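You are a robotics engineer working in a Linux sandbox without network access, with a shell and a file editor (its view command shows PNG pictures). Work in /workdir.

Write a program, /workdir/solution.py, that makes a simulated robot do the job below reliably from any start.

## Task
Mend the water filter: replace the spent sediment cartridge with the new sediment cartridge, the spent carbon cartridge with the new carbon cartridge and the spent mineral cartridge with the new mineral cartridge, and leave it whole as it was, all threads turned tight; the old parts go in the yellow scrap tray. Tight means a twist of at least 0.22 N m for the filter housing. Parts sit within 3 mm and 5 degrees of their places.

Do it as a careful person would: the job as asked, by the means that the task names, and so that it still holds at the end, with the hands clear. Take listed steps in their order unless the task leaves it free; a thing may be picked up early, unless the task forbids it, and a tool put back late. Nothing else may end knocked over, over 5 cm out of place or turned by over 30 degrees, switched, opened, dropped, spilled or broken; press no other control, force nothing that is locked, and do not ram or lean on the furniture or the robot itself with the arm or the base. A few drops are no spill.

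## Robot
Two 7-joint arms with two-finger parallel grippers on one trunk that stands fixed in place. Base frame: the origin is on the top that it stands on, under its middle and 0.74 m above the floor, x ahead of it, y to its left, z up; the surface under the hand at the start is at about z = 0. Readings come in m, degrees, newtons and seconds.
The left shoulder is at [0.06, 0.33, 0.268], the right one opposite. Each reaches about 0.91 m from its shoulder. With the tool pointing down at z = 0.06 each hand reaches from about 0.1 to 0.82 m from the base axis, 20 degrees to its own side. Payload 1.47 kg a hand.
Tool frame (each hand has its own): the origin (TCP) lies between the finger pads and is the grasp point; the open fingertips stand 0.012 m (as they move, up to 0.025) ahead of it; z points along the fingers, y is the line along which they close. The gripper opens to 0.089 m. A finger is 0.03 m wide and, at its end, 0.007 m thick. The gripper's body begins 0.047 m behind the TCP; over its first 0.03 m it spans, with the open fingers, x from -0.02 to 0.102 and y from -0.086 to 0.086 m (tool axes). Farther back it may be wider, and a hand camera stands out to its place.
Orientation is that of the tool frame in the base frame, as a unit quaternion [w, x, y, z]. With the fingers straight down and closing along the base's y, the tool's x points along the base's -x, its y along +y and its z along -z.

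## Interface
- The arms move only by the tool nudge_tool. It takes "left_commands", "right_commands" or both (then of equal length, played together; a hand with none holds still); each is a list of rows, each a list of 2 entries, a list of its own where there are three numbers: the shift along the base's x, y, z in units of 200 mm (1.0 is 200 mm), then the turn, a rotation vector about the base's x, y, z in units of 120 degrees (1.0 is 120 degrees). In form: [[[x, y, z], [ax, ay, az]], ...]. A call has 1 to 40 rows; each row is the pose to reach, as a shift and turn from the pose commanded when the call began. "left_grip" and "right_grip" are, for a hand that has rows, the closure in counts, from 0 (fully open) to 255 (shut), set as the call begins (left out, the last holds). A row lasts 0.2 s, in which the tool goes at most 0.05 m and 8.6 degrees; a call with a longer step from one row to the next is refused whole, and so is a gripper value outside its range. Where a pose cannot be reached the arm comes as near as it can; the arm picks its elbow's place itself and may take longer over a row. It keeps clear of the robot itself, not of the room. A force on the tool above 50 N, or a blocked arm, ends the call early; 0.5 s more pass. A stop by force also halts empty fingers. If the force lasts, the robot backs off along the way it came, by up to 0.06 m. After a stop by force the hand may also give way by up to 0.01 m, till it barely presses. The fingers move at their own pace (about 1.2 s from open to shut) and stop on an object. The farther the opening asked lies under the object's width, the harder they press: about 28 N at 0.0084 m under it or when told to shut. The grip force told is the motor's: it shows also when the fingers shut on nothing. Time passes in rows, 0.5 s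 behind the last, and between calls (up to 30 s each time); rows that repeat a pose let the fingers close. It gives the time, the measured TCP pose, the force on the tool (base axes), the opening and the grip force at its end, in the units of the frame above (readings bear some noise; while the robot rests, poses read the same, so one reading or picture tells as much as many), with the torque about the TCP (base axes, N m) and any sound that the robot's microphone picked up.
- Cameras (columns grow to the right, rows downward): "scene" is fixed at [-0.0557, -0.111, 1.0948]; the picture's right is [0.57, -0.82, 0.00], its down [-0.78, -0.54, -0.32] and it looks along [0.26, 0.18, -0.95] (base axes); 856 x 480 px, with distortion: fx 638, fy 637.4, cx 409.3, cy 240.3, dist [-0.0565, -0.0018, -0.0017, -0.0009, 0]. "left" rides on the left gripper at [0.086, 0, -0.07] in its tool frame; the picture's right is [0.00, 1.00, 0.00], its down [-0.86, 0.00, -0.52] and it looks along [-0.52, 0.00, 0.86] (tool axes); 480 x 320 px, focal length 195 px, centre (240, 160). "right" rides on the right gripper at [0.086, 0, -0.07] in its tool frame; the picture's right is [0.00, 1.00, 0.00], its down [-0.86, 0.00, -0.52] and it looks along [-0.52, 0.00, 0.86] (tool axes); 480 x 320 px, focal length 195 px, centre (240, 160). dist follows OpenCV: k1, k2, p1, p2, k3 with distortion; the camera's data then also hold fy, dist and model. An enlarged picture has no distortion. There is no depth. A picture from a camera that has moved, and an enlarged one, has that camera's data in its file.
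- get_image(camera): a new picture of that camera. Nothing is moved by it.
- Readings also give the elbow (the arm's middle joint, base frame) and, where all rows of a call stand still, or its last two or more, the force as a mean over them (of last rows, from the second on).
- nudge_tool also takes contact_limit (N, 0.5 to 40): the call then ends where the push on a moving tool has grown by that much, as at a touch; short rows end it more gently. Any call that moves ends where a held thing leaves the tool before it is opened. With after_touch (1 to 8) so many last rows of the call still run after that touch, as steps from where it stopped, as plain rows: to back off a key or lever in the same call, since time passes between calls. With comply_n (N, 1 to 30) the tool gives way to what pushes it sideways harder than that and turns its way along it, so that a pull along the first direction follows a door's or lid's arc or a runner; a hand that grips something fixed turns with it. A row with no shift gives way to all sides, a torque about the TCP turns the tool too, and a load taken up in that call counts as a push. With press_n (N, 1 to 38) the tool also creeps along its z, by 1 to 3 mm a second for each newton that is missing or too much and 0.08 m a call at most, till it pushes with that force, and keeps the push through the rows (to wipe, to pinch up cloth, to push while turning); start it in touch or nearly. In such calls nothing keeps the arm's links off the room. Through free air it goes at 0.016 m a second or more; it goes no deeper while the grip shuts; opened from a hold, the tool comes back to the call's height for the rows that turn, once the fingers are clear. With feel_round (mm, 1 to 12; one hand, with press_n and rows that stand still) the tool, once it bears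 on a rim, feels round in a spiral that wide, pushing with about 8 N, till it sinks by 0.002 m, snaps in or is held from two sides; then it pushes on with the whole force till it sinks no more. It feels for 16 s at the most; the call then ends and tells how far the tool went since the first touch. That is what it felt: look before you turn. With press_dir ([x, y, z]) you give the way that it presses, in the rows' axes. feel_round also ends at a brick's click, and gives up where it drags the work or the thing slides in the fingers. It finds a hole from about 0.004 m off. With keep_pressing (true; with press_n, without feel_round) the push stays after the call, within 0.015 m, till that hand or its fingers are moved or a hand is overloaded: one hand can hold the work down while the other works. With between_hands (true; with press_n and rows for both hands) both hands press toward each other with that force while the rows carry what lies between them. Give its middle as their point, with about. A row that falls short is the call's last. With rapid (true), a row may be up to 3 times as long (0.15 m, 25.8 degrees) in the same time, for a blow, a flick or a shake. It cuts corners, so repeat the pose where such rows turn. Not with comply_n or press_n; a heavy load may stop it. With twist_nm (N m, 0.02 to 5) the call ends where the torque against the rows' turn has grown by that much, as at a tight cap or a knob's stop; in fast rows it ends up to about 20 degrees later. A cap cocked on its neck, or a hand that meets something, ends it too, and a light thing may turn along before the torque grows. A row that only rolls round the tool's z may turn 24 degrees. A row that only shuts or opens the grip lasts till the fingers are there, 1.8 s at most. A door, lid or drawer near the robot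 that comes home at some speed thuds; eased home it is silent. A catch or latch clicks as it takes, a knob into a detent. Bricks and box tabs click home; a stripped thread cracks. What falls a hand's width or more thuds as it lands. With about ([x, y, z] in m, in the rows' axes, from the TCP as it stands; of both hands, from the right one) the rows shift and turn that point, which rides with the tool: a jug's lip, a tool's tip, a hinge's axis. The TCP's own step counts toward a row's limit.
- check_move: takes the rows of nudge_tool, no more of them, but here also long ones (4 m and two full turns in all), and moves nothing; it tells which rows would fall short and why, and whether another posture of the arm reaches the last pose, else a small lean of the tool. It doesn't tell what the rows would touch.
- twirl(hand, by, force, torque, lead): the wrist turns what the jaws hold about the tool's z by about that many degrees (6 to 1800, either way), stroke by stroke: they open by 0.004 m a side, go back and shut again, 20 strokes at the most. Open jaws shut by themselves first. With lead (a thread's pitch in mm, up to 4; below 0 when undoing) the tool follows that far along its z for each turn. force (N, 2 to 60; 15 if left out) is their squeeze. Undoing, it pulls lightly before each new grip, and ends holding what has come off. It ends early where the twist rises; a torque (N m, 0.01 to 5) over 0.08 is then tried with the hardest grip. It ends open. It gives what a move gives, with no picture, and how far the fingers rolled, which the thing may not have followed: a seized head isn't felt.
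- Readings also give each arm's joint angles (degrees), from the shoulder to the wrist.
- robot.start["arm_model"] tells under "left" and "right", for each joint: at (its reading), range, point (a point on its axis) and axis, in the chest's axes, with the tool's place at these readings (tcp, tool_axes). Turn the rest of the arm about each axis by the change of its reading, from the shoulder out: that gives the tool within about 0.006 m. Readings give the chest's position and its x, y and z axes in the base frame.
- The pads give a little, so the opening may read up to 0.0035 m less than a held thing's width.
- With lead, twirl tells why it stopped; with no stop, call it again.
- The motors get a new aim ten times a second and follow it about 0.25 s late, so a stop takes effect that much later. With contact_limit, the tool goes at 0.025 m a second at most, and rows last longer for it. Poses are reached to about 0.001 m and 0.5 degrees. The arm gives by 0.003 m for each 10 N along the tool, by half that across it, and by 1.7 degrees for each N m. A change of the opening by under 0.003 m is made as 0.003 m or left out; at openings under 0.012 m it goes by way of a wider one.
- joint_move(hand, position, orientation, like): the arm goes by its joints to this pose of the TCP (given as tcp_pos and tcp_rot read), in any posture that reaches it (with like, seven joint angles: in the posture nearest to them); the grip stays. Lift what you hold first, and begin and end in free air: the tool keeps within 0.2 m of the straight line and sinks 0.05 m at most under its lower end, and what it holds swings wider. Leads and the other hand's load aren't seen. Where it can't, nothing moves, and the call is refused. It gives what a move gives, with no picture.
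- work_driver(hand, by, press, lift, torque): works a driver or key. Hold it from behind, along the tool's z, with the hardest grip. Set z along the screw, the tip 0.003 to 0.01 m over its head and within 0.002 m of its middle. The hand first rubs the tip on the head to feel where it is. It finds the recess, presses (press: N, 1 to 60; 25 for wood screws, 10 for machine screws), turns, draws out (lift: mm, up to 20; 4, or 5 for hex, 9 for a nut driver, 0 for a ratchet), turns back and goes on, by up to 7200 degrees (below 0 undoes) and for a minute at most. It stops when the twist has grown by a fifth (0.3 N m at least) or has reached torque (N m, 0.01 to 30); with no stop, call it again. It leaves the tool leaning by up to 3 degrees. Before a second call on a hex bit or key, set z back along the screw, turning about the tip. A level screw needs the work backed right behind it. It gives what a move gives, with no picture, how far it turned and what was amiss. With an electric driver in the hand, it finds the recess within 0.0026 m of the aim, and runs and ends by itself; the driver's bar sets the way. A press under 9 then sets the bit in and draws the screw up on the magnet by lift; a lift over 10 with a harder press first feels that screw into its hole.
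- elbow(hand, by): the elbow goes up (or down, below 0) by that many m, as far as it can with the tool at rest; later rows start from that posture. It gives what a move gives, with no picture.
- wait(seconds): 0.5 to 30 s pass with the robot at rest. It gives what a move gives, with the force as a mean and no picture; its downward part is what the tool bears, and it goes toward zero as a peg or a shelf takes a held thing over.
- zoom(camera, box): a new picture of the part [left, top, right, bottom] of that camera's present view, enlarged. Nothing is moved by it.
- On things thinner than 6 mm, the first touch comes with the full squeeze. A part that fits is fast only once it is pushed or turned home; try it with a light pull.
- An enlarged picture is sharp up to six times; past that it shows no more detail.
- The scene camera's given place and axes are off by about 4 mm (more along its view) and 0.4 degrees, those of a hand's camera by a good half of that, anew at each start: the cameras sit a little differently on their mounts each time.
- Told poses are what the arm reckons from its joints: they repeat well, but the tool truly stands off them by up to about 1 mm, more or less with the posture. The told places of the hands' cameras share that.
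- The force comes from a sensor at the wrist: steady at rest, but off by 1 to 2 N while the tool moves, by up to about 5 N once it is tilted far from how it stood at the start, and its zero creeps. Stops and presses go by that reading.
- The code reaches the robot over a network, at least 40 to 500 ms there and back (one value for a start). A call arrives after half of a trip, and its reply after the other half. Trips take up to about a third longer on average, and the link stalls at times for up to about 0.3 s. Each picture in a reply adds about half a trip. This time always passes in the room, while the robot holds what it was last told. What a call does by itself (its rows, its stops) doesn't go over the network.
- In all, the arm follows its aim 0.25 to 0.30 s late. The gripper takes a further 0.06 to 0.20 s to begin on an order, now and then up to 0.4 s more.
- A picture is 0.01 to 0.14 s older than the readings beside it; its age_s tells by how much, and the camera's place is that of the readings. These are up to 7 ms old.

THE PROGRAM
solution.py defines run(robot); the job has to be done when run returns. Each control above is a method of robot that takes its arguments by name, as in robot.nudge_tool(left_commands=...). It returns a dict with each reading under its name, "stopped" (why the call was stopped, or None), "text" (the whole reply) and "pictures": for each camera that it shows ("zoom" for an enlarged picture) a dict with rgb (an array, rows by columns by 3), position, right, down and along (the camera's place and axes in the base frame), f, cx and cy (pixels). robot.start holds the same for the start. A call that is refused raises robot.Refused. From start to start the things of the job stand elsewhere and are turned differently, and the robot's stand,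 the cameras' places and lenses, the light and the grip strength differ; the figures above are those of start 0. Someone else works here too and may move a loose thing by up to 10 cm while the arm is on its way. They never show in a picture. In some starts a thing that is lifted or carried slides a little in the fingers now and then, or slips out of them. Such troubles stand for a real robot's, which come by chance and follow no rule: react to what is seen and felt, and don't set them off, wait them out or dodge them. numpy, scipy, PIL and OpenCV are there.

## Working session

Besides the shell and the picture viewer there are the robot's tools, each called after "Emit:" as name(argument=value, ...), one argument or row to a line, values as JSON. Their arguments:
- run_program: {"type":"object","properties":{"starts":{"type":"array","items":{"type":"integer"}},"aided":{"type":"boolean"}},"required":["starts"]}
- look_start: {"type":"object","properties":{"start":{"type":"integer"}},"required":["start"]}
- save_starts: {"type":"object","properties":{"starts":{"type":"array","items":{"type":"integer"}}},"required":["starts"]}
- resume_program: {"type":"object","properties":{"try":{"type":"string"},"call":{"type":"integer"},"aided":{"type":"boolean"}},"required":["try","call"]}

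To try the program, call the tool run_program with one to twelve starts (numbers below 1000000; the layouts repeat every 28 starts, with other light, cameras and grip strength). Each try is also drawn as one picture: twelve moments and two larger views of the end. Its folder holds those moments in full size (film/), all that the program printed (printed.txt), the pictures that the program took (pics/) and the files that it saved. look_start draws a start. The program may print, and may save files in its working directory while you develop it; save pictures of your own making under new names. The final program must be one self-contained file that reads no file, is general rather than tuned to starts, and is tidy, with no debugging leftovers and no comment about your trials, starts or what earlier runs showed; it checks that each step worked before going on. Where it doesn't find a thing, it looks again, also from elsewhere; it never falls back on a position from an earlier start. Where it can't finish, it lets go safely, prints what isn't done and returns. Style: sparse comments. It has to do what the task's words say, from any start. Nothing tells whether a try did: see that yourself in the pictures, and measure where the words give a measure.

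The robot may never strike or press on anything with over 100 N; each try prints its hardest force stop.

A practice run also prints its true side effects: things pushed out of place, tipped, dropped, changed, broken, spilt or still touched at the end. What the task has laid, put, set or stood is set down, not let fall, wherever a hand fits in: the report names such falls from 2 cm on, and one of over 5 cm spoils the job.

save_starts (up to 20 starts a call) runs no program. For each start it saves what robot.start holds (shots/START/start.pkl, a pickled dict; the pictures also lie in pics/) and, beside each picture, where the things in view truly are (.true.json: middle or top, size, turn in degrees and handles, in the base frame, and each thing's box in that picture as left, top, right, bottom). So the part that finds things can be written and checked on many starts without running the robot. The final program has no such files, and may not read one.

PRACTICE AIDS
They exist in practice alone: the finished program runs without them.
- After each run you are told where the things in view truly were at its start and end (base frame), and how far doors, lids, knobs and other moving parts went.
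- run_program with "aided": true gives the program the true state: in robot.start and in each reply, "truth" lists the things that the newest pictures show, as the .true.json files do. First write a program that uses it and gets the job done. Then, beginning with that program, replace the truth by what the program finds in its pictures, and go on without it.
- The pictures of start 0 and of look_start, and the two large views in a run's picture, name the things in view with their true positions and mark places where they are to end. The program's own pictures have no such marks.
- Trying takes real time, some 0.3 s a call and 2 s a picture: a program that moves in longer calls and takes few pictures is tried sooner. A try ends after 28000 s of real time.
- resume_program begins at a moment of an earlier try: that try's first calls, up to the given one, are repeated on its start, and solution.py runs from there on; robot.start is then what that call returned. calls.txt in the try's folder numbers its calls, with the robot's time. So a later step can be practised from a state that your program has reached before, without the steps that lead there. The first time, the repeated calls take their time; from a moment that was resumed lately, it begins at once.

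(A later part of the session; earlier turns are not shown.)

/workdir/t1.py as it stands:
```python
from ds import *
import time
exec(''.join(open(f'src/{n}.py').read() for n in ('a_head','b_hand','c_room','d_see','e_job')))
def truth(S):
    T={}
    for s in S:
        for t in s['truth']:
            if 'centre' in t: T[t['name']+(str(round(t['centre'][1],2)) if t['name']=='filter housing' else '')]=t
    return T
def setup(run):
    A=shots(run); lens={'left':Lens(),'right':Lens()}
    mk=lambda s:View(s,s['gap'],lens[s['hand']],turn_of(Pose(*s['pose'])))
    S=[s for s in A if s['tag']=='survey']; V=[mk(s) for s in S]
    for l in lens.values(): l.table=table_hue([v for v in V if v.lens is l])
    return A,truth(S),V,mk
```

Emit:
run_program(
  starts=[100,108,111,112,113,114,115,116,117,118,119,120],
)

```text
start 100: the program ran to its end; ended at 132 s after 91 calls; force stops 0; side effects: none; picture: runs/021_start100/film.png
truly, at the start (base frame, m): new sediment cartridge middle [0.317, 0.167, 0.05], turned 20.0 degrees; new carbon cartridge middle [0.115, -0.012, 0.05], turned -93.0 degrees; new mineral cartridge middle [0.549, 0.09, 0.05], turned -178.0 degrees; filter housing middle [0.32, -0.02, 0.091], turned -90.0 degrees; filter housing middle [0.32, -0.12, 0.091], turned -90.0 degrees; filter housing middle [0.32, -0.22, 0.091], turned -90.0 degrees; spent sediment cartridge middle [0.32, -0.02, 0.08], turned -90.0 degrees; spent carbon cartridge middle [0.32, -0.12, 0.08], turned -90.0 degrees; spent mineral cartridge middle [0.32, -0.22, 0.08], turned -90.0 degrees; yellow scrap tray top [0.25, -0.443, 0.004], turned -104.0 degrees; water filter leaflet middle [0.613, -0.198, 0.133], turned -87.0 degrees; yellow scrap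 tray middle [0.25, -0.443, 0.018], turned -104.0 degrees; water filter base middle [0.32, -0.14, 0.088], turned -90.0 degrees; spindle bridge middle [0.425, 0.32, 0.01], turned -90.0 degrees; mill top board middle [0.31, 0.29, 0.017], turned -90.0 degrees
truly, at the end (base frame, m): new sediment cartridge middle [0.317, 0.167, 0.05], turned 20.0 degrees; new carbon cartridge middle [0.115, -0.012, 0.05], turned -93.0 degrees; new mineral cartridge middle [0.549, 0.09, 0.05], turned -178.0 degrees; filter housing middle [0.32, -0.02, 0.091], turned -90.0 degrees; filter housing middle [0.32, -0.12, 0.091], turned -90.0 degrees; filter housing middle [0.32, -0.22, 0.091], turned -90.0 degrees; spent sediment cartridge middle [0.32, -0.02, 0.08], turned -90.0 degrees; spent carbon cartridge middle [0.32, -0.12, 0.08], turned -90.0 degrees; spent mineral cartridge middle [0.32, -0.22, 0.08], turned -90.0 degrees; yellow scrap tray top [0.25, -0.443, 0.004], turned -104.0 degrees
Stopped: cannot see the new carbon cartridge
Not done: no cartridge is replaced
elbow -0.451 time 132.3

start 108: the program ran to its end; ended at 721 s after 427 calls; force stops 0; side effects: none; picture: runs/021_start108/film.png
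truly, at the start (base frame, m): new sediment cartridge middle [0.481, 0.04, 0.05], turned -98.0 degrees; new carbon cartridge middle [0.446, -0.173, 0.05], turned -24.0 degrees; new mineral cartridge middle [0.191, 0.034, 0.05], turned -95.0 degrees; filter housing middle [0.32, -0.02, 0.091], turned -90.0 degrees; filter housing middle [0.32, -0.12, 0.091], turned -90.0 degrees; filter housing middle [0.32, -0.22, 0.091], turned -90.0 degrees; spent sediment cartridge middle [0.32, -0.02, 0.08], turned -90.0 degrees; spent carbon cartridge middle [0.32, -0.12, 0.08], turned -90.0 degrees; spent mineral cartridge middle [0.32, -0.22, 0.08], turned -90.0 degrees; yellow scrap tray top [0.257, -0.442, 0.004], turned -83.0 degrees; yellow scrap tray middle [0.257, -0.442, 0.018], turned -83.0 degrees; water filter leaflet middle [0.639, -0.034, 0.133], turned -93.0 degrees; water filter base middle [0.32, -0.14, 0.088], turned -90.0 degrees; mill top board middle [0.31, 0.29, 0.017], turned -90.0 degrees; spindle bridge middle [0.425, 0.32, 0.01], turned -90.0 degrees; mill back wall middle [0.29, 0.395, 0.031], turned 0.0 degrees
truly, at the end (base frame, m): new sediment cartridge middle [0.321, -0.021, 0.08], turned -88.0 degrees; new carbon cartridge middle [0.32, -0.12, 0.08], turned -23.0 degrees; new mineral cartridge middle [0.321, -0.219, 0.08], turned -112.0 degrees; filter housing middle [0.32, -0.02, 0.091], turned -43.0 degrees; filter housing middle [0.32, -0.12, 0.091], turned 73.0 degrees; filter housing middle [0.32, -0.22, 0.091], turned 97.0 degrees; spent sediment cartridge middle [0.261, -0.479, 0.054], turned -179.0 degrees; spent carbon cartridge middle [0.324, -0.469, 0.054], turned -145.0 degrees; spent mineral cartridge middle [0.319, -0.413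, 0.054], turned 139.0 degrees
EVENT 96.0 left stopped in row 5 (left hand): the held thing left the tool; the comman
EVENT hold [0.    0.11  0.002]
The filter is mended.
elbow -0.4849 time 720.6

start 111: the program ran to its end; ended at 693 s after 392 calls; force stops 0; side effects: none; picture: runs/021_start111/film.png
truly, at the start (base frame, m): new sediment cartridge middle [0.12, -0.095, 0.05], turned -64.0 degrees; new carbon cartridge middle [0.286, -0.017, 0.05], turned -98.0 degrees; new mineral cartridge middle [0.295, 0.073, 0.05], turned 3.0 degrees; filter housing middle [0.32, -0.12, 0.091], turned -90.0 degrees; filter housing middle [0.32, -0.22, 0.091], turned -90.0 degrees; filter housing middle [0.32, -0.32, 0.091], turned -90.0 degrees; spent sediment cartridge middle [0.32, -0.12, 0.08], turned -90.0 degrees; spent carbon cartridge middle [0.32, -0.22, 0.08], turned -90.0 degrees; spent mineral cartridge middle [0.32, -0.32, 0.08], turned -90.0 degrees; water filter leaflet middle [0.601, -0.236, 0.133], turned -74.0 degrees; spindle bridge middle [0.425, 0.22, 0.01], turned -90.0 degrees; water filter base middle [0.32, -0.24, 0.088], turned -90.0 degrees; mill top board middle [0.31, 0.19, 0.017], turned -90.0 degrees; yellow scrap tray middle [0.216, -0.545, 0.018], turned -97.0 degrees
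truly, at the end (base frame, m): new sediment cartridge middle [0.321, -0.119, 0.08], turned -101.0 degrees; new carbon cartridge middle [0.32, -0.219, 0.08], turned -114.0 degrees; new mineral cartridge middle [0.321, -0.319, 0.08], turned -60.0 degrees; filter housing middle [0.32, -0.12, 0.091], turned 70.0 degrees; filter housing middle [0.32, -0.22, 0.091], turned -166.0 degrees; filter housing middle [0.32, -0.32, 0.091], turned 126.0 degrees; spent sediment cartridge middle [0.154, -0.561, 0.054], turned 160.0 degrees; spent carbon cartridge middle [0.285, -0.577, 0.054], turned -176.0 degrees; spent mineral cartridge middle [0.219, -0.57, 0.054], turned -176.0 degrees
EVENT 567.7 right stopped in row 6 (right hand): the held thing left the tool; the comma
The filter is mended.
elbow -0.507 time 692.7

start 112: the program ran to its end; ended at 729 s after 370 calls; force stops 0; side effects: none; picture: runs/021_start112/film.png
truly, at the start (base frame, m): new sediment cartridge middle [0.275, 0.272, 0.05], turned 168.0 degrees; new carbon cartridge middle [0.204, 0.124, 0.05], turned 22.0 degrees; new mineral cartridge middle [0.156, 0.258, 0.05], turned -35.0 degrees; filter housing middle [0.32, 0.08, 0.091], turned -90.0 degrees; filter housing middle [0.32, -0.02, 0.091], turned -90.0 degrees; filter housing middle [0.32, -0.12, 0.091], turned -90.0 degrees; spent sediment cartridge middle [0.32, 0.08, 0.08], turned -90.0 degrees; spent carbon cartridge middle [0.32, -0.02, 0.08], turned -90.0 degrees; spent mineral cartridge middle [0.32, -0.12, 0.08], turned -90.0 degrees; yellow scrap tray top [0.344, -0.37, 0.004], turned -100.0 degrees; water filter leaflet middle [0.575, 0.017, 0.133], turned -104.0 degrees; water filter base middle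 [0.32, -0.04, 0.088], turned -90.0 degrees; yellow scrap tray middle [0.344, -0.37, 0.018], turned -100.0 degrees; mill top board middle [0.31, 0.39, 0.017], turned -90.0 degrees; spindle bridge middle [0.425, 0.42, 0.01], turned -90.0 degrees
truly, at the end (base frame, m): new sediment cartridge middle [0.321, 0.079, 0.08], turned -176.0 degrees; new carbon cartridge middle [0.32, -0.02, 0.08], turned 22.0 degrees; new mineral cartridge middle [0.32, -0.121, 0.08], turned 47.0 degrees; filter housing middle [0.32, 0.08, 0.091], turned 71.0 degrees; filter housing middle [0.32, -0.02, 0.091], turned 71.0 degrees; filter housing middle [0.32, -0.12, 0.091], turned 69.0 degrees; spent sediment cartridge middle [0.343, -0.401, 0.054], turned -160.0 degrees; spent carbon cartridge middle [0.408, -0.413, 0.054], turned -154.0 degrees; spent mineral cartridge middle [0.352, -0.343, 0.054], turned -72.0 degrees; yellow scrap tray top [0.344, -0.37, 0.004], turned -100.0 degrees
The filter is mended.
elbow -0.3842 time 728.8

start 113: the program ran to its end; ended at 620 s after 364 calls; force stops 0; side effects: none; picture: runs/021_start113/film.png
truly, at the start (base frame, m): new sediment cartridge middle [0.245, 0.37, 0.05], turned -92.0 degrees; new carbon cartridge middle [0.318, 0.338, 0.05], turned -86.0 degrees; new mineral cartridge middle [0.076, 0.128, 0.05], turned 125.0 degrees; filter housing middle [0.22, 0.23, 0.091], turned -90.0 degrees; filter housing middle [0.22, 0.13, 0.091], turned -90.0 degrees; filter housing middle [0.22, 0.03, 0.091], turned -90.0 degrees; spent sediment cartridge middle [0.22, 0.23, 0.08], turned -90.0 degrees; spent carbon cartridge middle [0.22, 0.13, 0.08], turned -90.0 degrees; spent mineral cartridge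 middle [0.22, 0.03, 0.08], turned -90.0 degrees; yellow scrap tray top [0.303, -0.212, 0.004], turned -82.0 degrees; water filter leaflet middle [0.517, 0.22, 0.133], turned -81.0 degrees; spindle bridge middle [0.325, 0.57, 0.01], turned -90.0 degrees; mill top board middle [0.21, 0.54, 0.017], turned -90.0 degrees; mill back wall middle [0.19, 0.645, 0.031], turned 0.0 degrees; water filter base middle [0.22, 0.11, 0.088], turned -90.0 degrees; grounds drawer middle [0.333, 0.71, 0.028], turned -90.0 degrees
truly, at the end (base frame, m): new sediment cartridge middle [0.219, 0.23, 0.08], turned -153.0 degrees; new carbon cartridge middle [0.22, 0.129, 0.08], turned -93.0 degrees; new mineral cartridge middle [0.219, 0.031, 0.08], turned -90.0 degrees; filter housing middle [0.22, 0.23, 0.091], turned -53.0 degrees; filter housing middle [0.22, 0.13, 0.091], turned 72.0 degrees; filter housing middle [0.22, 0.03, 0.091], turned 70.0 degrees; spent sediment cartridge middle [0.364, -0.175, 0.054], turned -101.0 degrees; spent carbon cartridge middle [0.373, -0.232, 0.054], turned -98.0 degrees; spent mineral cartridge middle [0.298, -0.184, 0.054], turned -167.0 degrees; yellow scrap tray top [0.303, -0.212, 0.004], turned -82.0 degrees
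The filter is mended.
elbow -0.3351 time 620.2

start 114: the program ran to its end; ended at 695 s after 383 calls; force stops 0; side effects: none; picture: runs/021_start114/film.png
truly, at the start (base frame, m): new sediment cartridge middle [0.325, -0.009, 0.05], turned 114.0 degrees; new carbon cartridge middle [0.139, 0.018, 0.05], turned -46.0 degrees; new mineral cartridge middle [0.193, -0.315, 0.05], turned -34.0 degrees; filter housing middle [0.32, -0.12, 0.091], turned -90.0 degrees; filter housing middle [0.32, -0.22, 0.091], turned -90.0 degrees; filter housing middle [0.32, -0.32, 0.091], turned -90.0 degrees; spent sediment cartridge middle [0.32, -0.12, 0.08], turned -90.0 degrees; spent carbon cartridge middle [0.32, -0.22, 0.08], turned -90.0 degrees; spent mineral cartridge middle [0.32, -0.32, 0.08], turned -90.0 degrees; yellow scrap tray middle [0.244, -0.517, 0.018], turned -88.0 degrees; water filter leaflet middle [0.632, -0.237, 0.133], turned -84.0 degrees; spindle bridge middle [0.425, 0.22, 0.01], turned -90.0 degrees; mill top board middle [0.31, 0.19, 0.017], turned -90.0 degrees; water filter base middle [0.32, -0.24, 0.088], turned -90.0 degrees; mill back wall middle [0.29, 0.295, 0.031], turned 0.0 degrees
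truly, at the end (base frame, m): new sediment cartridge middle [0.32, -0.119, 0.08], turned 104.0 degrees; new carbon cartridge middle [0.319, -0.219, 0.08], turned -85.0 degrees; new mineral cartridge middle [0.319, -0.319, 0.08], turned 7.0 degrees; filter housing middle [0.319, -0.12, 0.091], turned 70.0 degrees; filter housing middle [0.319, -0.22, 0.091], turned 75.0 degrees; filter housing middle [0.32, -0.32, 0.091], turned 112.0 degrees; spent sediment cartridge middle [0.183, -0.544, 0.054], turned 171.0 degrees; spent carbon cartridge middle [0.315, -0.538, 0.054], turned -167.0 degrees; spent mineral cartridge middle [0.256, -0.482, 0.054], turned 172.0 degrees; yellow scrap tray top [0.244, -0.517, 0.004], turned -88.0 degrees
EVENT hold [-3.00e+01  1.24e-01 -2.00e-02]
The filter is mended.
elbow -0.5179 time 694.5

start 115: the program ran to its end; ended at 669 s after 391 calls; force stops 0; side effects: none; picture: runs/021_start115/film.png
truly, at the start (base frame, m): new sediment cartridge middle [0.12, 0.028, 0.05], turned 39.0 degrees; new carbon cartridge middle [0.389, 0.081, 0.05], turned 89.0 degrees; new mineral cartridge middle [0.394, -0.013, 0.05], turned -168.0 degrees; filter housing middle [0.32, -0.12, 0.091], turned -90.0 degrees; filter housing middle [0.32, -0.22, 0.091], turned -90.0 degrees; filter housing middle [0.32, -0.32, 0.091], turned -90.0 degrees; spent sediment cartridge middle [0.32, -0.12, 0.08], turned -90.0 degrees; spent carbon cartridge middle [0.32, -0.22, 0.08], turned -90.0 degrees; spent mineral cartridge middle [0.32, -0.32, 0.08], turned -90.0 degrees; yellow scrap tray middle [0.209, -0.525, 0.018], turned -82.0 degrees; water filter base middle [0.32, -0.24, 0.088], turned -90.0 degrees; water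 filter leaflet middle [0.58, -0.167, 0.133], turned -91.0 degrees; mill top board middle [0.31, 0.19, 0.017], turned -90.0 degrees
truly, at the end (base frame, m): new sediment cartridge middle [0.315, -0.12, 0.08], turned 104.0 degrees; new carbon cartridge middle [0.318, -0.22, 0.08], turned 46.0 degrees; new mineral cartridge middle [0.321, -0.32, 0.08], turned -165.0 degrees; filter housing middle [0.315, -0.12, 0.091], turned 73.0 degrees; filter housing middle [0.318, -0.22, 0.091], turned 88.0 degrees; filter housing middle [0.321, -0.32, 0.091], turned 9.0 degrees; spent sediment cartridge middle [0.152, -0.562, 0.054], turned 162.0 degrees; spent carbon cartridge middle [0.282, -0.539, 0.054], turned -171.0 degrees; spent mineral cartridge middle [0.218, -0.55, 0.054], turned -145.0 degrees
The filter is mended.
elbow -0.5011 time 668.7

start 116: the program ran to its end; ended at 638 s after 367 calls; force stops 0; side effects: none; picture: runs/021_start116/film.png
truly, at the start (base frame, m): new sediment cartridge middle [0.206, 0.341, 0.05], turned 113.0 degrees; new carbon cartridge middle [0.197, 0.119, 0.05], turned 22.0 degrees; new mineral cartridge middle [0.434, 0.165, 0.05], turned 138.0 degrees; filter housing middle [0.32, 0.18, 0.091], turned -90.0 degrees; filter housing middle [0.32, 0.08, 0.091], turned -90.0 degrees; filter housing middle [0.32, -0.02, 0.091], turned -90.0 degrees; spent sediment cartridge middle [0.32, 0.18, 0.08], turned -90.0 degrees; spent carbon cartridge middle [0.32, 0.08, 0.08], turned -90.0 degrees; spent mineral cartridge middle [0.32, -0.02, 0.08], turned -90.0 degrees; yellow scrap tray top [0.371, -0.241, 0.004], turned -83.0 degrees; water filter leaflet middle [0.601, -0.036, 0.133], turned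 -90.0 degrees; water filter base middle [0.32, 0.06, 0.088], turned -90.0 degrees; yellow scrap tray middle [0.371, -0.241, 0.018], turned -83.0 degrees; mill top board middle [0.31, 0.49, 0.017], turned -90.0 degrees; spindle bridge middle [0.425, 0.52, 0.01], turned -90.0 degrees; mill back wall middle [0.29, 0.595, 0.031], turned 0.0 degrees
truly, at the end (base frame, m): new sediment cartridge middle [0.32, 0.181, 0.08], turned 138.0 degrees; new carbon cartridge middle [0.321, 0.08, 0.08], turned 35.0 degrees; new mineral cartridge middle [0.32, -0.019, 0.08], turned -102.0 degrees; filter housing middle [0.32, 0.18, 0.091], turned 57.0 degrees; filter housing middle [0.32, 0.08, 0.091], turned 70.0 degrees; filter housing middle [0.32, -0.02, 0.091], turned 72.0 degrees; spent sediment cartridge middle [0.436, -0.204, 0.054], turned -100.0 degrees; spent carbon cartridge middle [0.371, -0.212, 0.054], turned -62.0 degrees; spent mineral cartridge middle [0.44, -0.26, 0.054], turned 141.0 degrees; yellow scrap tray top [0.371, -0.242, 0.004], turned -83.0 degrees
The filter is mended.
elbow -0.3428 time 637.9

start 117: the program ran to its end; ended at 854 s after 432 calls; force stops 0; side effects: none; picture: runs/021_start117/film.png
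truly, at the start (base frame, m): new sediment cartridge middle [0.195, -0.093, 0.05], turned -136.0 degrees; new carbon cartridge middle [0.419, 0.112, 0.05], turned -177.0 degrees; new mineral cartridge middle [0.025, 0.115, 0.05], turned -10.0 degrees; filter housing middle [0.32, 0.08, 0.091], turned -90.0 degrees; filter housing middle [0.32, -0.02, 0.091], turned -90.0 degrees; filter housing middle [0.32, -0.12, 0.091], turned -90.0 degrees; spent sediment cartridge middle [0.32, 0.08, 0.08], turned -90.0 degrees; spent carbon cartridge middle [0.32, -0.02, 0.08], turned -90.0 degrees; spent mineral cartridge middle [0.32, -0.12, 0.08], turned -90.0 degrees; yellow scrap tray top [0.343, -0.353, 0.004], turned -112.0 degrees; water filter base middle [0.32, -0.04, 0.088], turned -90.0 degrees; water filter leaflet middle [0.62, -0.062, 0.133], turned -81.0 degrees; yellow scrap tray middle [0.343, -0.353, 0.018], turned -112.0 degrees; mill top board middle [0.31, 0.39, 0.017], turned -90.0 degrees
truly, at the end (base frame, m): new sediment cartridge middle [0.32, 0.081, 0.08], turned 28.0 degrees; new carbon cartridge middle [0.319, -0.019, 0.08], turned 101.0 degrees; new mineral cartridge middle [0.32, -0.12, 0.08], turned 91.0 degrees; filter housing middle [0.32, 0.081, 0.091], turned 71.0 degrees; filter housing middle [0.32, -0.019, 0.091], turned 72.0 degrees; filter housing middle [0.32, -0.119, 0.091], turned 72.0 degrees; spent sediment cartridge middle [0.336, -0.379, 0.054], turned -156.0 degrees; spent carbon cartridge middle [0.398, -0.403, 0.054], turned -153.0 degrees; spent mineral cartridge middle [0.419, -0.35, 0.054], turned -87.0 degrees; yellow scrap tray top [0.344, -0.353, 0.004], turned -112.0 degrees
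EVENT 185.8 right stopped (right hand): the held thing left the tool; the commanded pose
The filter is mended.
elbow -0.4679 time 854.3

start 118: the program ran to its end; ended at 726 s after 398 calls; force stops 0; side effects: none; picture: runs/021_start118/film.png
truly, at the start (base frame, m): new sediment cartridge middle [0.155, 0.241, 0.05], turned 95.0 degrees; new carbon cartridge middle [0.44, 0.023, 0.05], turned 89.0 degrees; new mineral cartridge middle [0.381, 0.192, 0.05], turned 27.0 degrees; filter housing middle [0.32, 0.08, 0.091], turned -90.0 degrees; filter housing middle [0.32, -0.02, 0.091], turned -90.0 degrees; filter housing middle [0.32, -0.12, 0.091], turned -90.0 degrees; spent sediment cartridge middle [0.32, 0.08, 0.08], turned -90.0 degrees; spent carbon cartridge middle [0.32, -0.02, 0.08], turned -90.0 degrees; spent mineral cartridge middle [0.32, -0.12, 0.08], turned -90.0 degrees; yellow scrap tray top [0.281, -0.351, 0.004], turned -80.0 degrees; water filter base middle [0.32, -0.04, 0.088], turned -90.0 degrees; spindle bridge middle [0.425, 0.42, 0.01], turned -90.0 degrees; mill top board middle [0.31, 0.39, 0.017], turned -90.0 degrees; water filter leaflet middle [0.639, -0.092, 0.133], turned -87.0 degrees; yellow scrap tray middle [0.281, -0.351, 0.018], turned -80.0 degrees; mill back wall middle [0.29, 0.495, 0.031], turned 0.0 degrees
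truly, at the end (base frame, m): new sediment cartridge middle [0.32, 0.079, 0.08], turned 173.0 degrees; new carbon cartridge middle [0.319, -0.021, 0.08], turned 77.0 degrees; new mineral cartridge middle [0.319, -0.121, 0.08], turned 18.0 degrees; filter housing middle [0.32, 0.08, 0.091], turned 71.0 degrees; filter housing middle [0.32, -0.02, 0.091], turned 78.0 degrees; filter housing middle [0.32, -0.12, 0.091], turned 87.0 degrees; spent sediment cartridge middle [0.348, -0.37, 0.054], turned -153.0 degrees; spent carbon cartridge middle [0.34, -0.312, 0.054], turned 163.0 degrees; spent mineral cartridge middle [0.273, -0.324, 0.054], turned -142.0 degrees; yellow scrap tray top [0.281, -0.351, 0.004], turned -80.0 degrees
EVENT 600.0 right stopped in row 11 (right hand): the held thing left the tool; the comm
The filter is mended.
elbow -0.425 time 726.1

start 119: the program ran to its end; ended at 655 s after 404 calls; force stops 0; side effects: none; picture: runs/021_start119/film.png
truly, at the start (base frame, m): new sediment cartridge middle [0.213, -0.186, 0.05], turned -153.0 degrees; new carbon cartridge middle [0.422, -0.292, 0.05], turned -104.0 degrees; new mineral cartridge middle [0.417, -0.151, 0.05], turned 70.0 degrees; filter housing middle [0.32, -0.12, 0.091], turned -90.0 degrees; filter housing middle [0.32, -0.22, 0.091], turned -90.0 degrees; filter housing middle [0.32, -0.32, 0.091], turned -90.0 degrees; spent sediment cartridge middle [0.32, -0.12, 0.08], turned -90.0 degrees; spent carbon cartridge middle [0.32, -0.22, 0.08], turned -90.0 degrees; spent mineral cartridge middle [0.32, -0.32, 0.08], turned -90.0 degrees; water filter leaflet middle [0.58, -0.303, 0.133], turned -84.0 degrees; yellow scrap tray middle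 [0.195, -0.541, 0.018], turned -72.0 degrees; water filter base middle [0.32, -0.24, 0.088], turned -90.0 degrees; spindle bridge middle [0.425, 0.22, 0.01], turned -90.0 degrees; mill top board middle [0.31, 0.19, 0.017], turned -90.0 degrees
truly, at the end (base frame, m): new sediment cartridge middle [0.32, -0.119, 0.08], turned -157.0 degrees; new carbon cartridge middle [0.319, -0.219, 0.08], turned -17.0 degrees; new mineral cartridge middle [0.32, -0.319, 0.08], turned 91.0 degrees; filter housing middle [0.32, -0.119, 0.091], turned -36.0 degrees; filter housing middle [0.32, -0.219, 0.091], turned 100.0 degrees; filter housing middle [0.32, -0.319, 0.091], turned 127.0 degrees; spent sediment cartridge middle [0.145, -0.583, 0.054], turned 160.0 degrees; spent carbon cartridge middle [0.27, -0.539, 0.054], turned 171.0 degrees; spent mineral cartridge middle [0.25, -0.484, 0.054], turned 158.0 degrees; yellow scrap tray top [0.195, -0.541, 0.004], turned -72.0 degrees
EVENT 564.0 right stopped in row 6 (right hand): the held thing left the tool; the comma
The filter is mended.
elbow -0.479 time 654.7

start 120: the program ran to its end; ended at 685 s after 373 calls; force stops 0; side effects: none; picture: runs/021_start120/film.png
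truly, at the start (base frame, m): new sediment cartridge middle [0.2, 0.032, 0.05], turned -115.0 degrees; new carbon cartridge middle [0.272, 0.341, 0.05], turned -84.0 degrees; new mineral cartridge middle [0.428, 0.277, 0.05], turned -103.0 degrees; filter housing middle [0.32, 0.18, 0.091], turned -90.0 degrees; filter housing middle [0.32, 0.08, 0.091], turned -90.0 degrees; filter housing middle [0.32, -0.02, 0.091], turned -90.0 degrees; spent sediment cartridge middle [0.32, 0.18, 0.08], turned -90.0 degrees; spent carbon cartridge middle [0.32, 0.08, 0.08], turned -90.0 degrees; spent mineral cartridge middle [0.32, -0.02, 0.08], turned -90.0 degrees; yellow scrap tray top [0.321, -0.249, 0.004], turned -68.0 degrees; water filter base middle [0.32, 0.06, 0.088], turned -90.0 degrees; water filter leaflet middle [0.602, 0.067, 0.133], turned -96.0 degrees; yellow scrap tray middle [0.321, -0.249, 0.018], turned -68.0 degrees; mill top board middle [0.31, 0.49, 0.017], turned -90.0 degrees; spindle bridge middle [0.425, 0.52, 0.01], turned -90.0 degrees
truly, at the end (base frame, m): new sediment cartridge middle [0.32, 0.179, 0.08], turned -65.0 degrees; new carbon cartridge middle [0.32, 0.079, 0.08], turned -132.0 degrees; new mineral cartridge middle [0.32, -0.02, 0.08], turned -29.0 degrees; filter housing middle [0.32, 0.18, 0.091], turned 59.0 degrees; filter housing middle [0.32, 0.08, 0.091], turned -37.0 degrees; filter housing middle [0.32, -0.02, 0.091], turned -39.0 degrees; spent sediment cartridge middle [0.372, -0.198, 0.054], turned -104.0 degrees; spent carbon cartridge middle [0.331, -0.277, 0.054], turned -135.0 degrees; spent mineral cartridge middle [0.27, -0.301, 0.054], turned -133.0 degrees
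The filter is mended.
elbow -0.3579 time 685.2
```

```bash
cd /workdir && grep -n "FIND_NEW\|shot" runs/021_start100/log.txt | cut -c1-200 | head -80; cat t9.py; cat t30.py
```

```text
5:  shot 0 survey/look_round
7:  shot 1 survey/look_round
9:  shot 2 survey/look_round
11:  shot 3 survey/look_round
14:  shot 4 survey/look_round
16:  shot 5 survey/look_round
18:  shot 6 survey/look_round
20:  shot 7 survey/look_round
25:  shot 8 survey/find_new/views_over
27:  shot 9 survey/find_new/views_over
29:  shot 10 survey/find_new/views_over
33:  shot 11 survey/find_new/views_over
35:  shot 12 survey/find_new/views_over
37:  shot 13 survey/find_new/views_over
40:  shot 14 survey/find_new/views_over
42:  shot 15 survey/find_new/views_over
44:  shot 16 survey/find_new/views_over
48:  shot 17 survey/find_new/views_over
50:  shot 18 survey/find_new/views_over
52:  shot 19 survey/find_new/views_over
56:  shot 20 survey/find_new/views_over
58:  shot 21 survey/find_new/views_over
60:  shot 22 survey/find_new/views_over
61:FIND_NEW (Grid) -> {'sediment': <<run_path>.Part object at 0x7f76575f9fd0>, 'mineral': <<run_path>.Part object at 0x7f76575e3890>} 1.1s
63:  shot 23 survey/look_round
65:  shot 24 survey/look_round
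67:  shot 25 survey/look_round
69:  shot 26 survey/look_round
72:  shot 27 survey/look_round
74:  shot 28 survey/look_round
76:  shot 29 survey/look_round
78:  shot 30 survey/look_round
83:  shot 31 survey/find_new/views_over
85:  shot 32 survey/find_new/views_over
87:  shot 33 survey/find_new/views_over
91:  shot 34 survey/find_new/views_over
93:  shot 35 survey/find_new/views_over
95:  shot 36 survey/find_new/views_over
96:FIND_NEW (Grid) -> {'mineral': <<run_path>.Part object at 0x7f76575e34d0>, 'sediment': <<run_path>.Part object at 0x7f7656fc9220>} 1.6s
from t1 import *
import sys
def mk2(s):
    l=Lens(); l.offset=s['offset']; l.table=s['table']; return View(s,s['gap'],l,turn_of(Pose(*s['pose'])))
if __name__=='__main__':
  ims=[];lab=[]
  for run in ('runs/017_start13','runs/017_start18'):
    for i,s in enumerate(shots(run)):
        if s['tag'].endswith('reach_round/spot') or 'calib' in s['tag']:
            p=Pose(*s['pose']); c=[t for t in s['truth'] if 'centre' in t and ('cartridge' in t['name'] or 'housing' in t['name'])]
            t=min(c,key=lambda t:dist(t['centre'][:2],p.pos[:2])-0.05*t['centre'][2]); sh=HOUSING if 'hous' in t['name'] else CARTRIDGE
            v=mk2(s); xy=np.array(t['centre'][:2]); z=t['centre'][2]+sh.height/2
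            sc,e=fit_top(v,xy,z,sh); u=-heading(p.yaw); d=(e-xy)*1000
            print(run[-2:],s['hand'][0],t['name'][:9],round(d@u,1),round(d@[-u[1],u[0]],1),end=' | ')
            if sh is CARTRIDGE and run.endswith('13'):
                g=Grid.round(xy,0.03,0.00025); im=v.sample(v.rgb,g.at(z))[0].copy()
                for r in sh.rings: cv2.circle(im,(120,120),int(r/0.00025),(255,0,0),1)
                ims.append(im); lab.append(f'{d.round(1)}')
    print()
  sheet(ims,'pics/a.png',4,None,lab)
from t9 import *
import sys,json,re
def survey_views(run):
    S=shots(run); S=[s for s in S if s['tag'].startswith('survey')]
    if 'offset' not in S[0]: A,T,V,mk=setup(run); return V
    lens={'left':Lens(),'right':Lens()}; V=[View(s,s['gap'],lens[s['hand']],turn_of(Pose(*s['pose']))) for s in S][:8]
    for l in lens.values(): l.table=table_hue([v for v in V if v.lens is l])
    return V
def true_new(run):
    st=int(run.split('start')[1])%28
    T={}
    for f in glob.glob(f'shots/{st}/pics/*.true.json')+glob.glob(f'shots/{st}/*.true.json'):
        J=json.load(open(f)); J=J if isinstance(J,list) else [v for v in J.values() if isinstance(v,list)][0]
        for t in J:
            if t['name'].startswith('new') and 'centre' in t: T[t['name']]=np.array(t['centre'][:2])
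    return T
if __name__=='__main__':
  fine=Grid(*TABLE_AREA,0.002)
  for run in RUNS+sorted(glob.glob('runs/020_*')):
    V=survey_views(run); F=find_upright(V,fine,CARTRIDGE,0.0); H=find_upright(V,fine,HOUSING,DECK)
    print(run[5:].replace('_start','/'),' '.join(f'{f[0]:.2f}{(stage_of(f[2]) or "-")[0]}' for f in F[:5]),'H',' '.join(f'{f[0]:.2f}' for f in H[:4]),find_seats(V,fine) is not None)
```

```bash
cd /workdir && grep -n "^[A-Z]" runs/021_start115/log.txt | grep -v "FEEL\|FIT_TOP\|TOP_H" | cut -c1-220 | head -90
```

```text
21:FIND_SEATS (Grid) -> ([ 0.32  -0.118],[ 0.32  -0.218],[ 0.32  -0.322]) 0.6s
22:FIND_TRAY (Grid) -> ([ 0.2049 -0.5357],8.7558) 0.4s
38:FIND_NEW (Grid) -> {'mineral': <<run_path>.Part object at 0x7f9799c85fd0>, 'carbon': <<run_path>.Part object at 0x7f9799c7b890>, 'sediment': <<run_path>.Part object at 0x7f9799c7b4d0>} 0.8s
39:PLAN (<sediment housing [ 0.32  -0.118] 0.030 None>,()) -> None 0.0s
41:PLAN (<sediment housing [ 0.32  -0.118] 0.030 None>,((table,[ 0.14 -0.1 ],0.0000,0.0119),(table,[0.24 0.02],0.0000,0.0138),(table,[ 0.18 -0.06],0.0000,0.0140),(table,[ 0.14 -0.16],0.0000,0.0148))) -> (right,([ 0.32  -
48:CALIBRATE (right) -> None 0.1s
53:SPOT (right,<sediment housing [ 0.3188 -0.1196] 0.030 None>) -> None 0.0s
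68:UNSCREW (right,<sediment housing [ 0.3188 -0.1196] 0.030 None>) -> None 0.1s
75:FIT_HOLD (([ 0.14  -0.1    0.312],-109.1790,0.0000),(0.0290,0.1220,0.0100,(0.0285)),(0.0000,0.1120,0.0000)) -> (0.0000,0.1120,0.0000) 0.8s
76:LOOKS_FREE (View,(table,[ 0.14 -0.1 ],0.0000,0.0119)) -> True 0.0s
81:SET_DOWN (right,<sediment housing [ 0.3188 -0.1196] 0.030 None>,([ 0.14  -0.1    0.112],-109.1790,0.0000),(table,[ 0.14 -0.1 ],0.0000,0.0119)) -> True 0.0s
86:SPOT (right,<sediment housing [ 0.1384 -0.101 ] 0.000 None>) -> None 0.0s
87:RELEASE (right,<sediment housing [ 0.1384 -0.101 ] 0.000 None>,(table,[ 0.14 -0.1 ],0.0000,0.0119),True) -> None 0.0s
88:PLAN (<spent sediment cartridge [ 0.3188 -0.1196] 0.030 None>,((tray,[ 0.1441 -0.5744],0.0040,0.0000),(tray,[ 0.1352 -0.5171],0.0040,0.0000),(tray,[ 0.2093 -0.5644],0.0040,0.0000),(tray,[ 0.2005 -0.5071],0.0040,0.0000
89:CALIBRATE (right) -> None 0.0s
95:SPOT (right,<spent sediment cartridge [ 0.3181 -0.1202] 0.030 None>) -> None 0.0s
105:FIT_HOLD (([ 0.1441 -0.5744  0.284 ],-251.0210,0.0000),(0.0215,0.1000,0.0160,(0.0212,0.0070)),(0.0000,0.0840,0.0000)) -> (0.0000,0.0840,0.0000) 0.4s
106:FIND_TRAY (Grid) -> ([ 0.2111 -0.5201],9.6588) 0.1s
107:FOLLOW_TRAY ((View)) -> True 0.1s
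108:LOOKS_FREE (View,(tray,[ 0.1441 -0.5744],0.0040,0.0000)) -> False 0.1s
112:FIT_HOLD (([ 0.1509 -0.5598  0.284 ],-248.4126,0.0000),(0.0215,0.1000,0.0160,(0.0212,0.0070)),(0.0000,0.0840,0.0000)) -> (0.0000,0.0840,0.0000) 0.5s
113:FIND_TRAY (Grid) -> ([ 0.2098 -0.5206],10.0624) 0.1s
114:FOLLOW_TRAY ((View)) -> False 0.1s
115:LOOKS_FREE (View,(tray,[ 0.1509 -0.5598],0.0040,0.0000)) -> True 0.1s
120:SET_DOWN (right,<spent sediment cartridge [ 0.3181 -0.1202] 0.030 None>,([ 0.1509 -0.5598  0.088 ],-248.4126,0.0000),(tray,[ 0.1509 -0.5598],0.0040,0.0000)) -> True 0.0s
125:SPOT (right,<spent sediment cartridge [ 0.1509 -0.5619] 0.004 None>) -> None 0.0s
126:RELEASE (right,<spent sediment cartridge [ 0.1509 -0.5619] 0.004 None>,(tray,[ 0.1509 -0.5598],0.0040,0.0000),True) -> None 0.0s
129:PLAN (<new sediment cartridge [0.12  0.026] 0.000 None>,((seat,[ 0.3188 -0.1196],0.0300,0.0000))) -> (left,([0.12  0.026 0.084],56.1649,0.0000),(0.0000,0.0840,0.0000)) 0.3s
136:CALIBRATE (left) -> None 0.1s
141:SPOT (left,<new sediment cartridge [0.1195 0.0285] 0.000 None>) -> None 0.0s
151:FIT_HOLD (([ 0.3188 -0.1196  0.284 ],119.9276,0.0000),(0.0215,0.1000,0.0160,(0.0212,0.0070)),(0.0000,0.0840,0.0000)) -> (0.0000,0.0840,0.0000) 0.4s
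152:LOOKS_FREE (View,(seat,[ 0.3188 -0.1196],0.0300,0.0000)) -> True 0.0s
157:SET_DOWN (left,<new sediment cartridge [0.1195 0.0285] 0.000 None>,([ 0.3188 -0.1196  0.114 ],119.9276,0.0000),(seat,[ 0.3188 -0.1196],0.0300,0.0000)) -> True 0.0s
162:SPOT (left,<new sediment cartridge [ 0.3182 -0.1197] 0.030 None>) -> None 0.0s
163:RELEASE (left,<new sediment cartridge [ 0.3182 -0.1197] 0.030 None>,(seat,[ 0.3188 -0.1196],0.0300,0.0000),True) -> None 0.0s
166:PLAN (<sediment housing [ 0.1384 -0.101 ] 0.000 None>,((seat,[ 0.3188 -0.1196],0.0360,0.0000))) -> (right,([ 0.1384 -0.101   0.112 ],-108.8972,0.0000),(0.0000,0.1120,0.0000)) 0.4s
167:CALIBRATE (right) -> None 0.0s
172:SPOT (right,<sediment housing [ 0.1384 -0.1012] 0.000 None>) -> None 0.0s
182:FIT_HOLD (([ 0.3188 -0.1196  0.312 ],-140.8991,0.0000),(0.0290,0.1220,0.0100,(0.0285)),(0.0000,0.1120,0.0000)) -> (0.0000,0.1120,0.0000) 0.6s
183:LOOKS_FREE (View,(seat,[ 0.3188 -0.1196],0.0360,0.0000)) -> True 0.0s
188:SET_DOWN (right,<sediment housing [ 0.1384 -0.1012] 0.000 None>,([ 0.3188 -0.1196  0.148 ],-140.8991,0.0000),(seat,[ 0.3188 -0.1196],0.0360,0.0000)) -> True 0.0s
193:SPOT (right,<sediment housing [ 0.3189 -0.1198] 0.036 None>) -> None 0.0s
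194:RELEASE (right,<sediment housing [ 0.3189 -0.1198] 0.036 None>,(seat,[ 0.3188 -0.1196],0.0360,0.0000),True) -> None 0.0s
195:CALIBRATE (right) -> None 0.0s
200:SPOT (right,<sediment housing [ 0.3202 -0.1205] 0.036 None>) -> None 0.0s
218:SPOT (right,<sediment housing [ 0.3191 -0.1202] 0.030 None>) -> None 0.0s
219:SCREW (<sediment housing [ 0.3191 -0.1202] 0.030 None>,[ 0.3188 -0.1196]) -> None 0.1s
220:PLAN (<carbon housing [ 0.32  -0.218] 0.030 None>,()) -> None 0.0s
221:PLAN (<carbon housing [ 0.32  -0.218] 0.030 None>,((table,[ 0.16 -0.06],0.0000,0.0119),(table,[0.18 0.  ],0.0000,0.0130),(table,[ 0.14 -0.12],0.0000,0.0140),(table,[ 0.46 -0.48],0.0000,0.0149))) -> (right,([ 0.32  -0
222:CALIBRATE (right) -> None 0.0s
227:SPOT (right,<carbon housing [ 0.3188 -0.2198] 0.030 None>) -> None 0.0s
242:UNSCREW (right,<carbon housing [ 0.3188 -0.2198] 0.030 None>) -> None 0.1s
249:FIT_HOLD (([ 0.16  -0.06   0.312],-110.3231,0.0000),(0.0290,0.1220,0.0100,(0.0285)),(0.0000,0.1120,0.0000)) -> (0.0000,0.1120,0.0000) 0.5s
250:LOOKS_FREE (View,(table,[ 0.16 -0.06],0.0000,0.0119)) -> True 0.0s
255:SET_DOWN (right,<carbon housing [ 0.3188 -0.2198] 0.030 None>,([ 0.16  -0.06   0.112],-110.3231,0.0000),(table,[ 0.16 -0.06],0.0000,0.0119)) -> True 0.0s
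260:SPOT (right,<carbon housing [ 0.1587 -0.0617] 0.000 None>) -> None 0.0s
261:RELEASE (right,<carbon housing [ 0.1587 -0.0617] 0.000 None>,(table,[ 0.16 -0.06],0.0000,0.0119),True) -> None 0.0s
262:PLAN (<spent carbon cartridge [ 0.3188 -0.2198] 0.030 None>,((tray,[ 0.1412 -0.5026],0.0040,0.0000),(tray,[ 0.216  -0.5487],0.0040,0.0000),(tray,[ 0.2062 -0.4915],0.0040,0.0000),(tray,[ 0.281  -0.5376],0.0040,0.0000)
263:CALIBRATE (right) -> None 0.0s
269:SPOT (right,<spent carbon cartridge [ 0.3187 -0.2204] 0.030 None>) -> None 0.0s
279:FIT_HOLD (([ 0.281  -0.5376  0.284 ],-223.2059,0.0000),(0.0215,0.1000,0.0160,(0.0212,0.0070)),(0.0000,0.0840,0.0000)) -> (0.0000,0.0840,0.0000) 0.3s
280:FIND_TRAY (Grid) -> ([ 0.2058 -0.5268],9.1664) 0.1s
281:FOLLOW_TRAY ((View)) -> False 0.1s
282:LOOKS_FREE (View,(tray,[ 0.281  -0.5376],0.0040,0.0000)) -> True 0.1s
287:SET_DOWN (right,<spent carbon cartridge [ 0.3187 -0.2204] 0.030 None>,([ 0.281  -0.5376  0.088 ],-223.2059,0.0000),(tray,[ 0.281  -0.5376],0.0040,0.0000)) -> True 0.0s
292:SPOT (right,<spent carbon cartridge [ 0.281  -0.5389] 0.004 None>) -> None 0.0s
293:RELEASE (right,<spent carbon cartridge [ 0.281  -0.5389] 0.004 None>,(tray,[ 0.281  -0.5376],0.0040,0.0000),True) -> None 0.0s
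294:PLAN (<new carbon cartridge [0.386 0.078] 0.000 None>,((seat,[ 0.3188 -0.2198],0.0300,0.0000))) -> (right,([0.386 0.078 0.084],-98.6255,0.0000),(0.0000,0.0840,0.0000)) 0.2s
295:CALIBRATE (right) -> None 0.0s
301:SPOT (right,<new carbon cartridge [0.3862 0.0805] 0.000 None>) -> None 0.0s
311:FIT_HOLD (([ 0.3188 -0.2198  0.284 ],-141.9427,0.0000),(0.0215,0.1000,0.0160,(0.0212,0.0070)),(0.0000,0.0840,0.0000)) -> (0.0000,0.0840,0.0000) 0.4s
312:LOOKS_FREE (View,(seat,[ 0.3188 -0.2198],0.0300,0.0000)) -> True 0.0s
316:SET_DOWN (right,<new carbon cartridge [0.3862 0.0805] 0.000 None>,([ 0.3188 -0.2198  0.114 ],-141.9427,0.0000),(seat,[ 0.3188 -0.2198],0.0300,0.0000)) -> True 0.0s
321:SPOT (right,<new carbon cartridge [ 0.3189 -0.2199] 0.030 None>) -> None 0.0s
322:RELEASE (right,<new carbon cartridge [ 0.3189 -0.2199] 0.030 None>,(seat,[ 0.3188 -0.2198],0.0300,0.0000),True) -> None 0.0s
323:PLAN (<carbon housing [ 0.1587 -0.0617] 0.000 None>,((seat,[ 0.3188 -0.2198],0.0360,0.0000))) -> (right,([ 0.1587 -0.0617  0.112 ],-110.1905,0.0000),(0.0000,0.1120,0.0000)) 0.2s
324:CALIBRATE (right) -> None 0.0s
330:SPOT (right,<carbon housing [ 0.1585 -0.0621] 0.000 None>) -> None 0.0s
340:FIT_HOLD (([ 0.3188 -0.2198  0.312 ],-141.9427,0.0000),(0.0290,0.1220,0.0100,(0.0285)),(0.0000,0.1120,0.0000)) -> (0.0000,0.1120,0.0000) 0.5s
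341:LOOKS_FREE (View,(seat,[ 0.3188 -0.2198],0.0360,0.0000)) -> True 0.0s
346:SET_DOWN (right,<carbon housing [ 0.1585 -0.0621] 0.000 None>,([ 0.3188 -0.2198  0.148 ],-141.9427,0.0000),(seat,[ 0.3188 -0.2198],0.0360,0.0000)) -> True 0.0s
351:SPOT (right,<carbon housing [ 0.319  -0.2202] 0.036 None>) -> None 0.0s
352:RELEASE (right,<carbon housing [ 0.319  -0.2202] 0.036 None>,(seat,[ 0.3188 -0.2198],0.0360,0.0000),True) -> None 0.0s
353:CALIBRATE (right) -> None 0.0s
358:SPOT (right,<carbon housing [ 0.3196 -0.221 ] 0.036 None>) -> None 0.0s
376:SPOT (right,<carbon housing [ 0.3195 -0.2206] 0.030 None>) -> None 0.0s
377:SCREW (<carbon housing [ 0.3195 -0.2206] 0.030 None>,[ 0.3188 -0.2198]) -> None 0.1s
378:PLAN (<mineral housing [ 0.32  -0.322] 0.030 None>,()) -> None 0.0s
379:PLAN (<mineral housing [ 0.32  -0.322] 0.030 None>,((table,[ 0.46 -0.48],0.0000,0.0106),(table,[ 0.44 -0.54],0.0000,0.0124),(table,[ 0.52 -0.48],0.0000,0.0127),(table,[ 0.5  -0.54],0.0000,0.0141))) -> (right,([ 0.32 
380:CALIBRATE (right) -> None 0.0s
```

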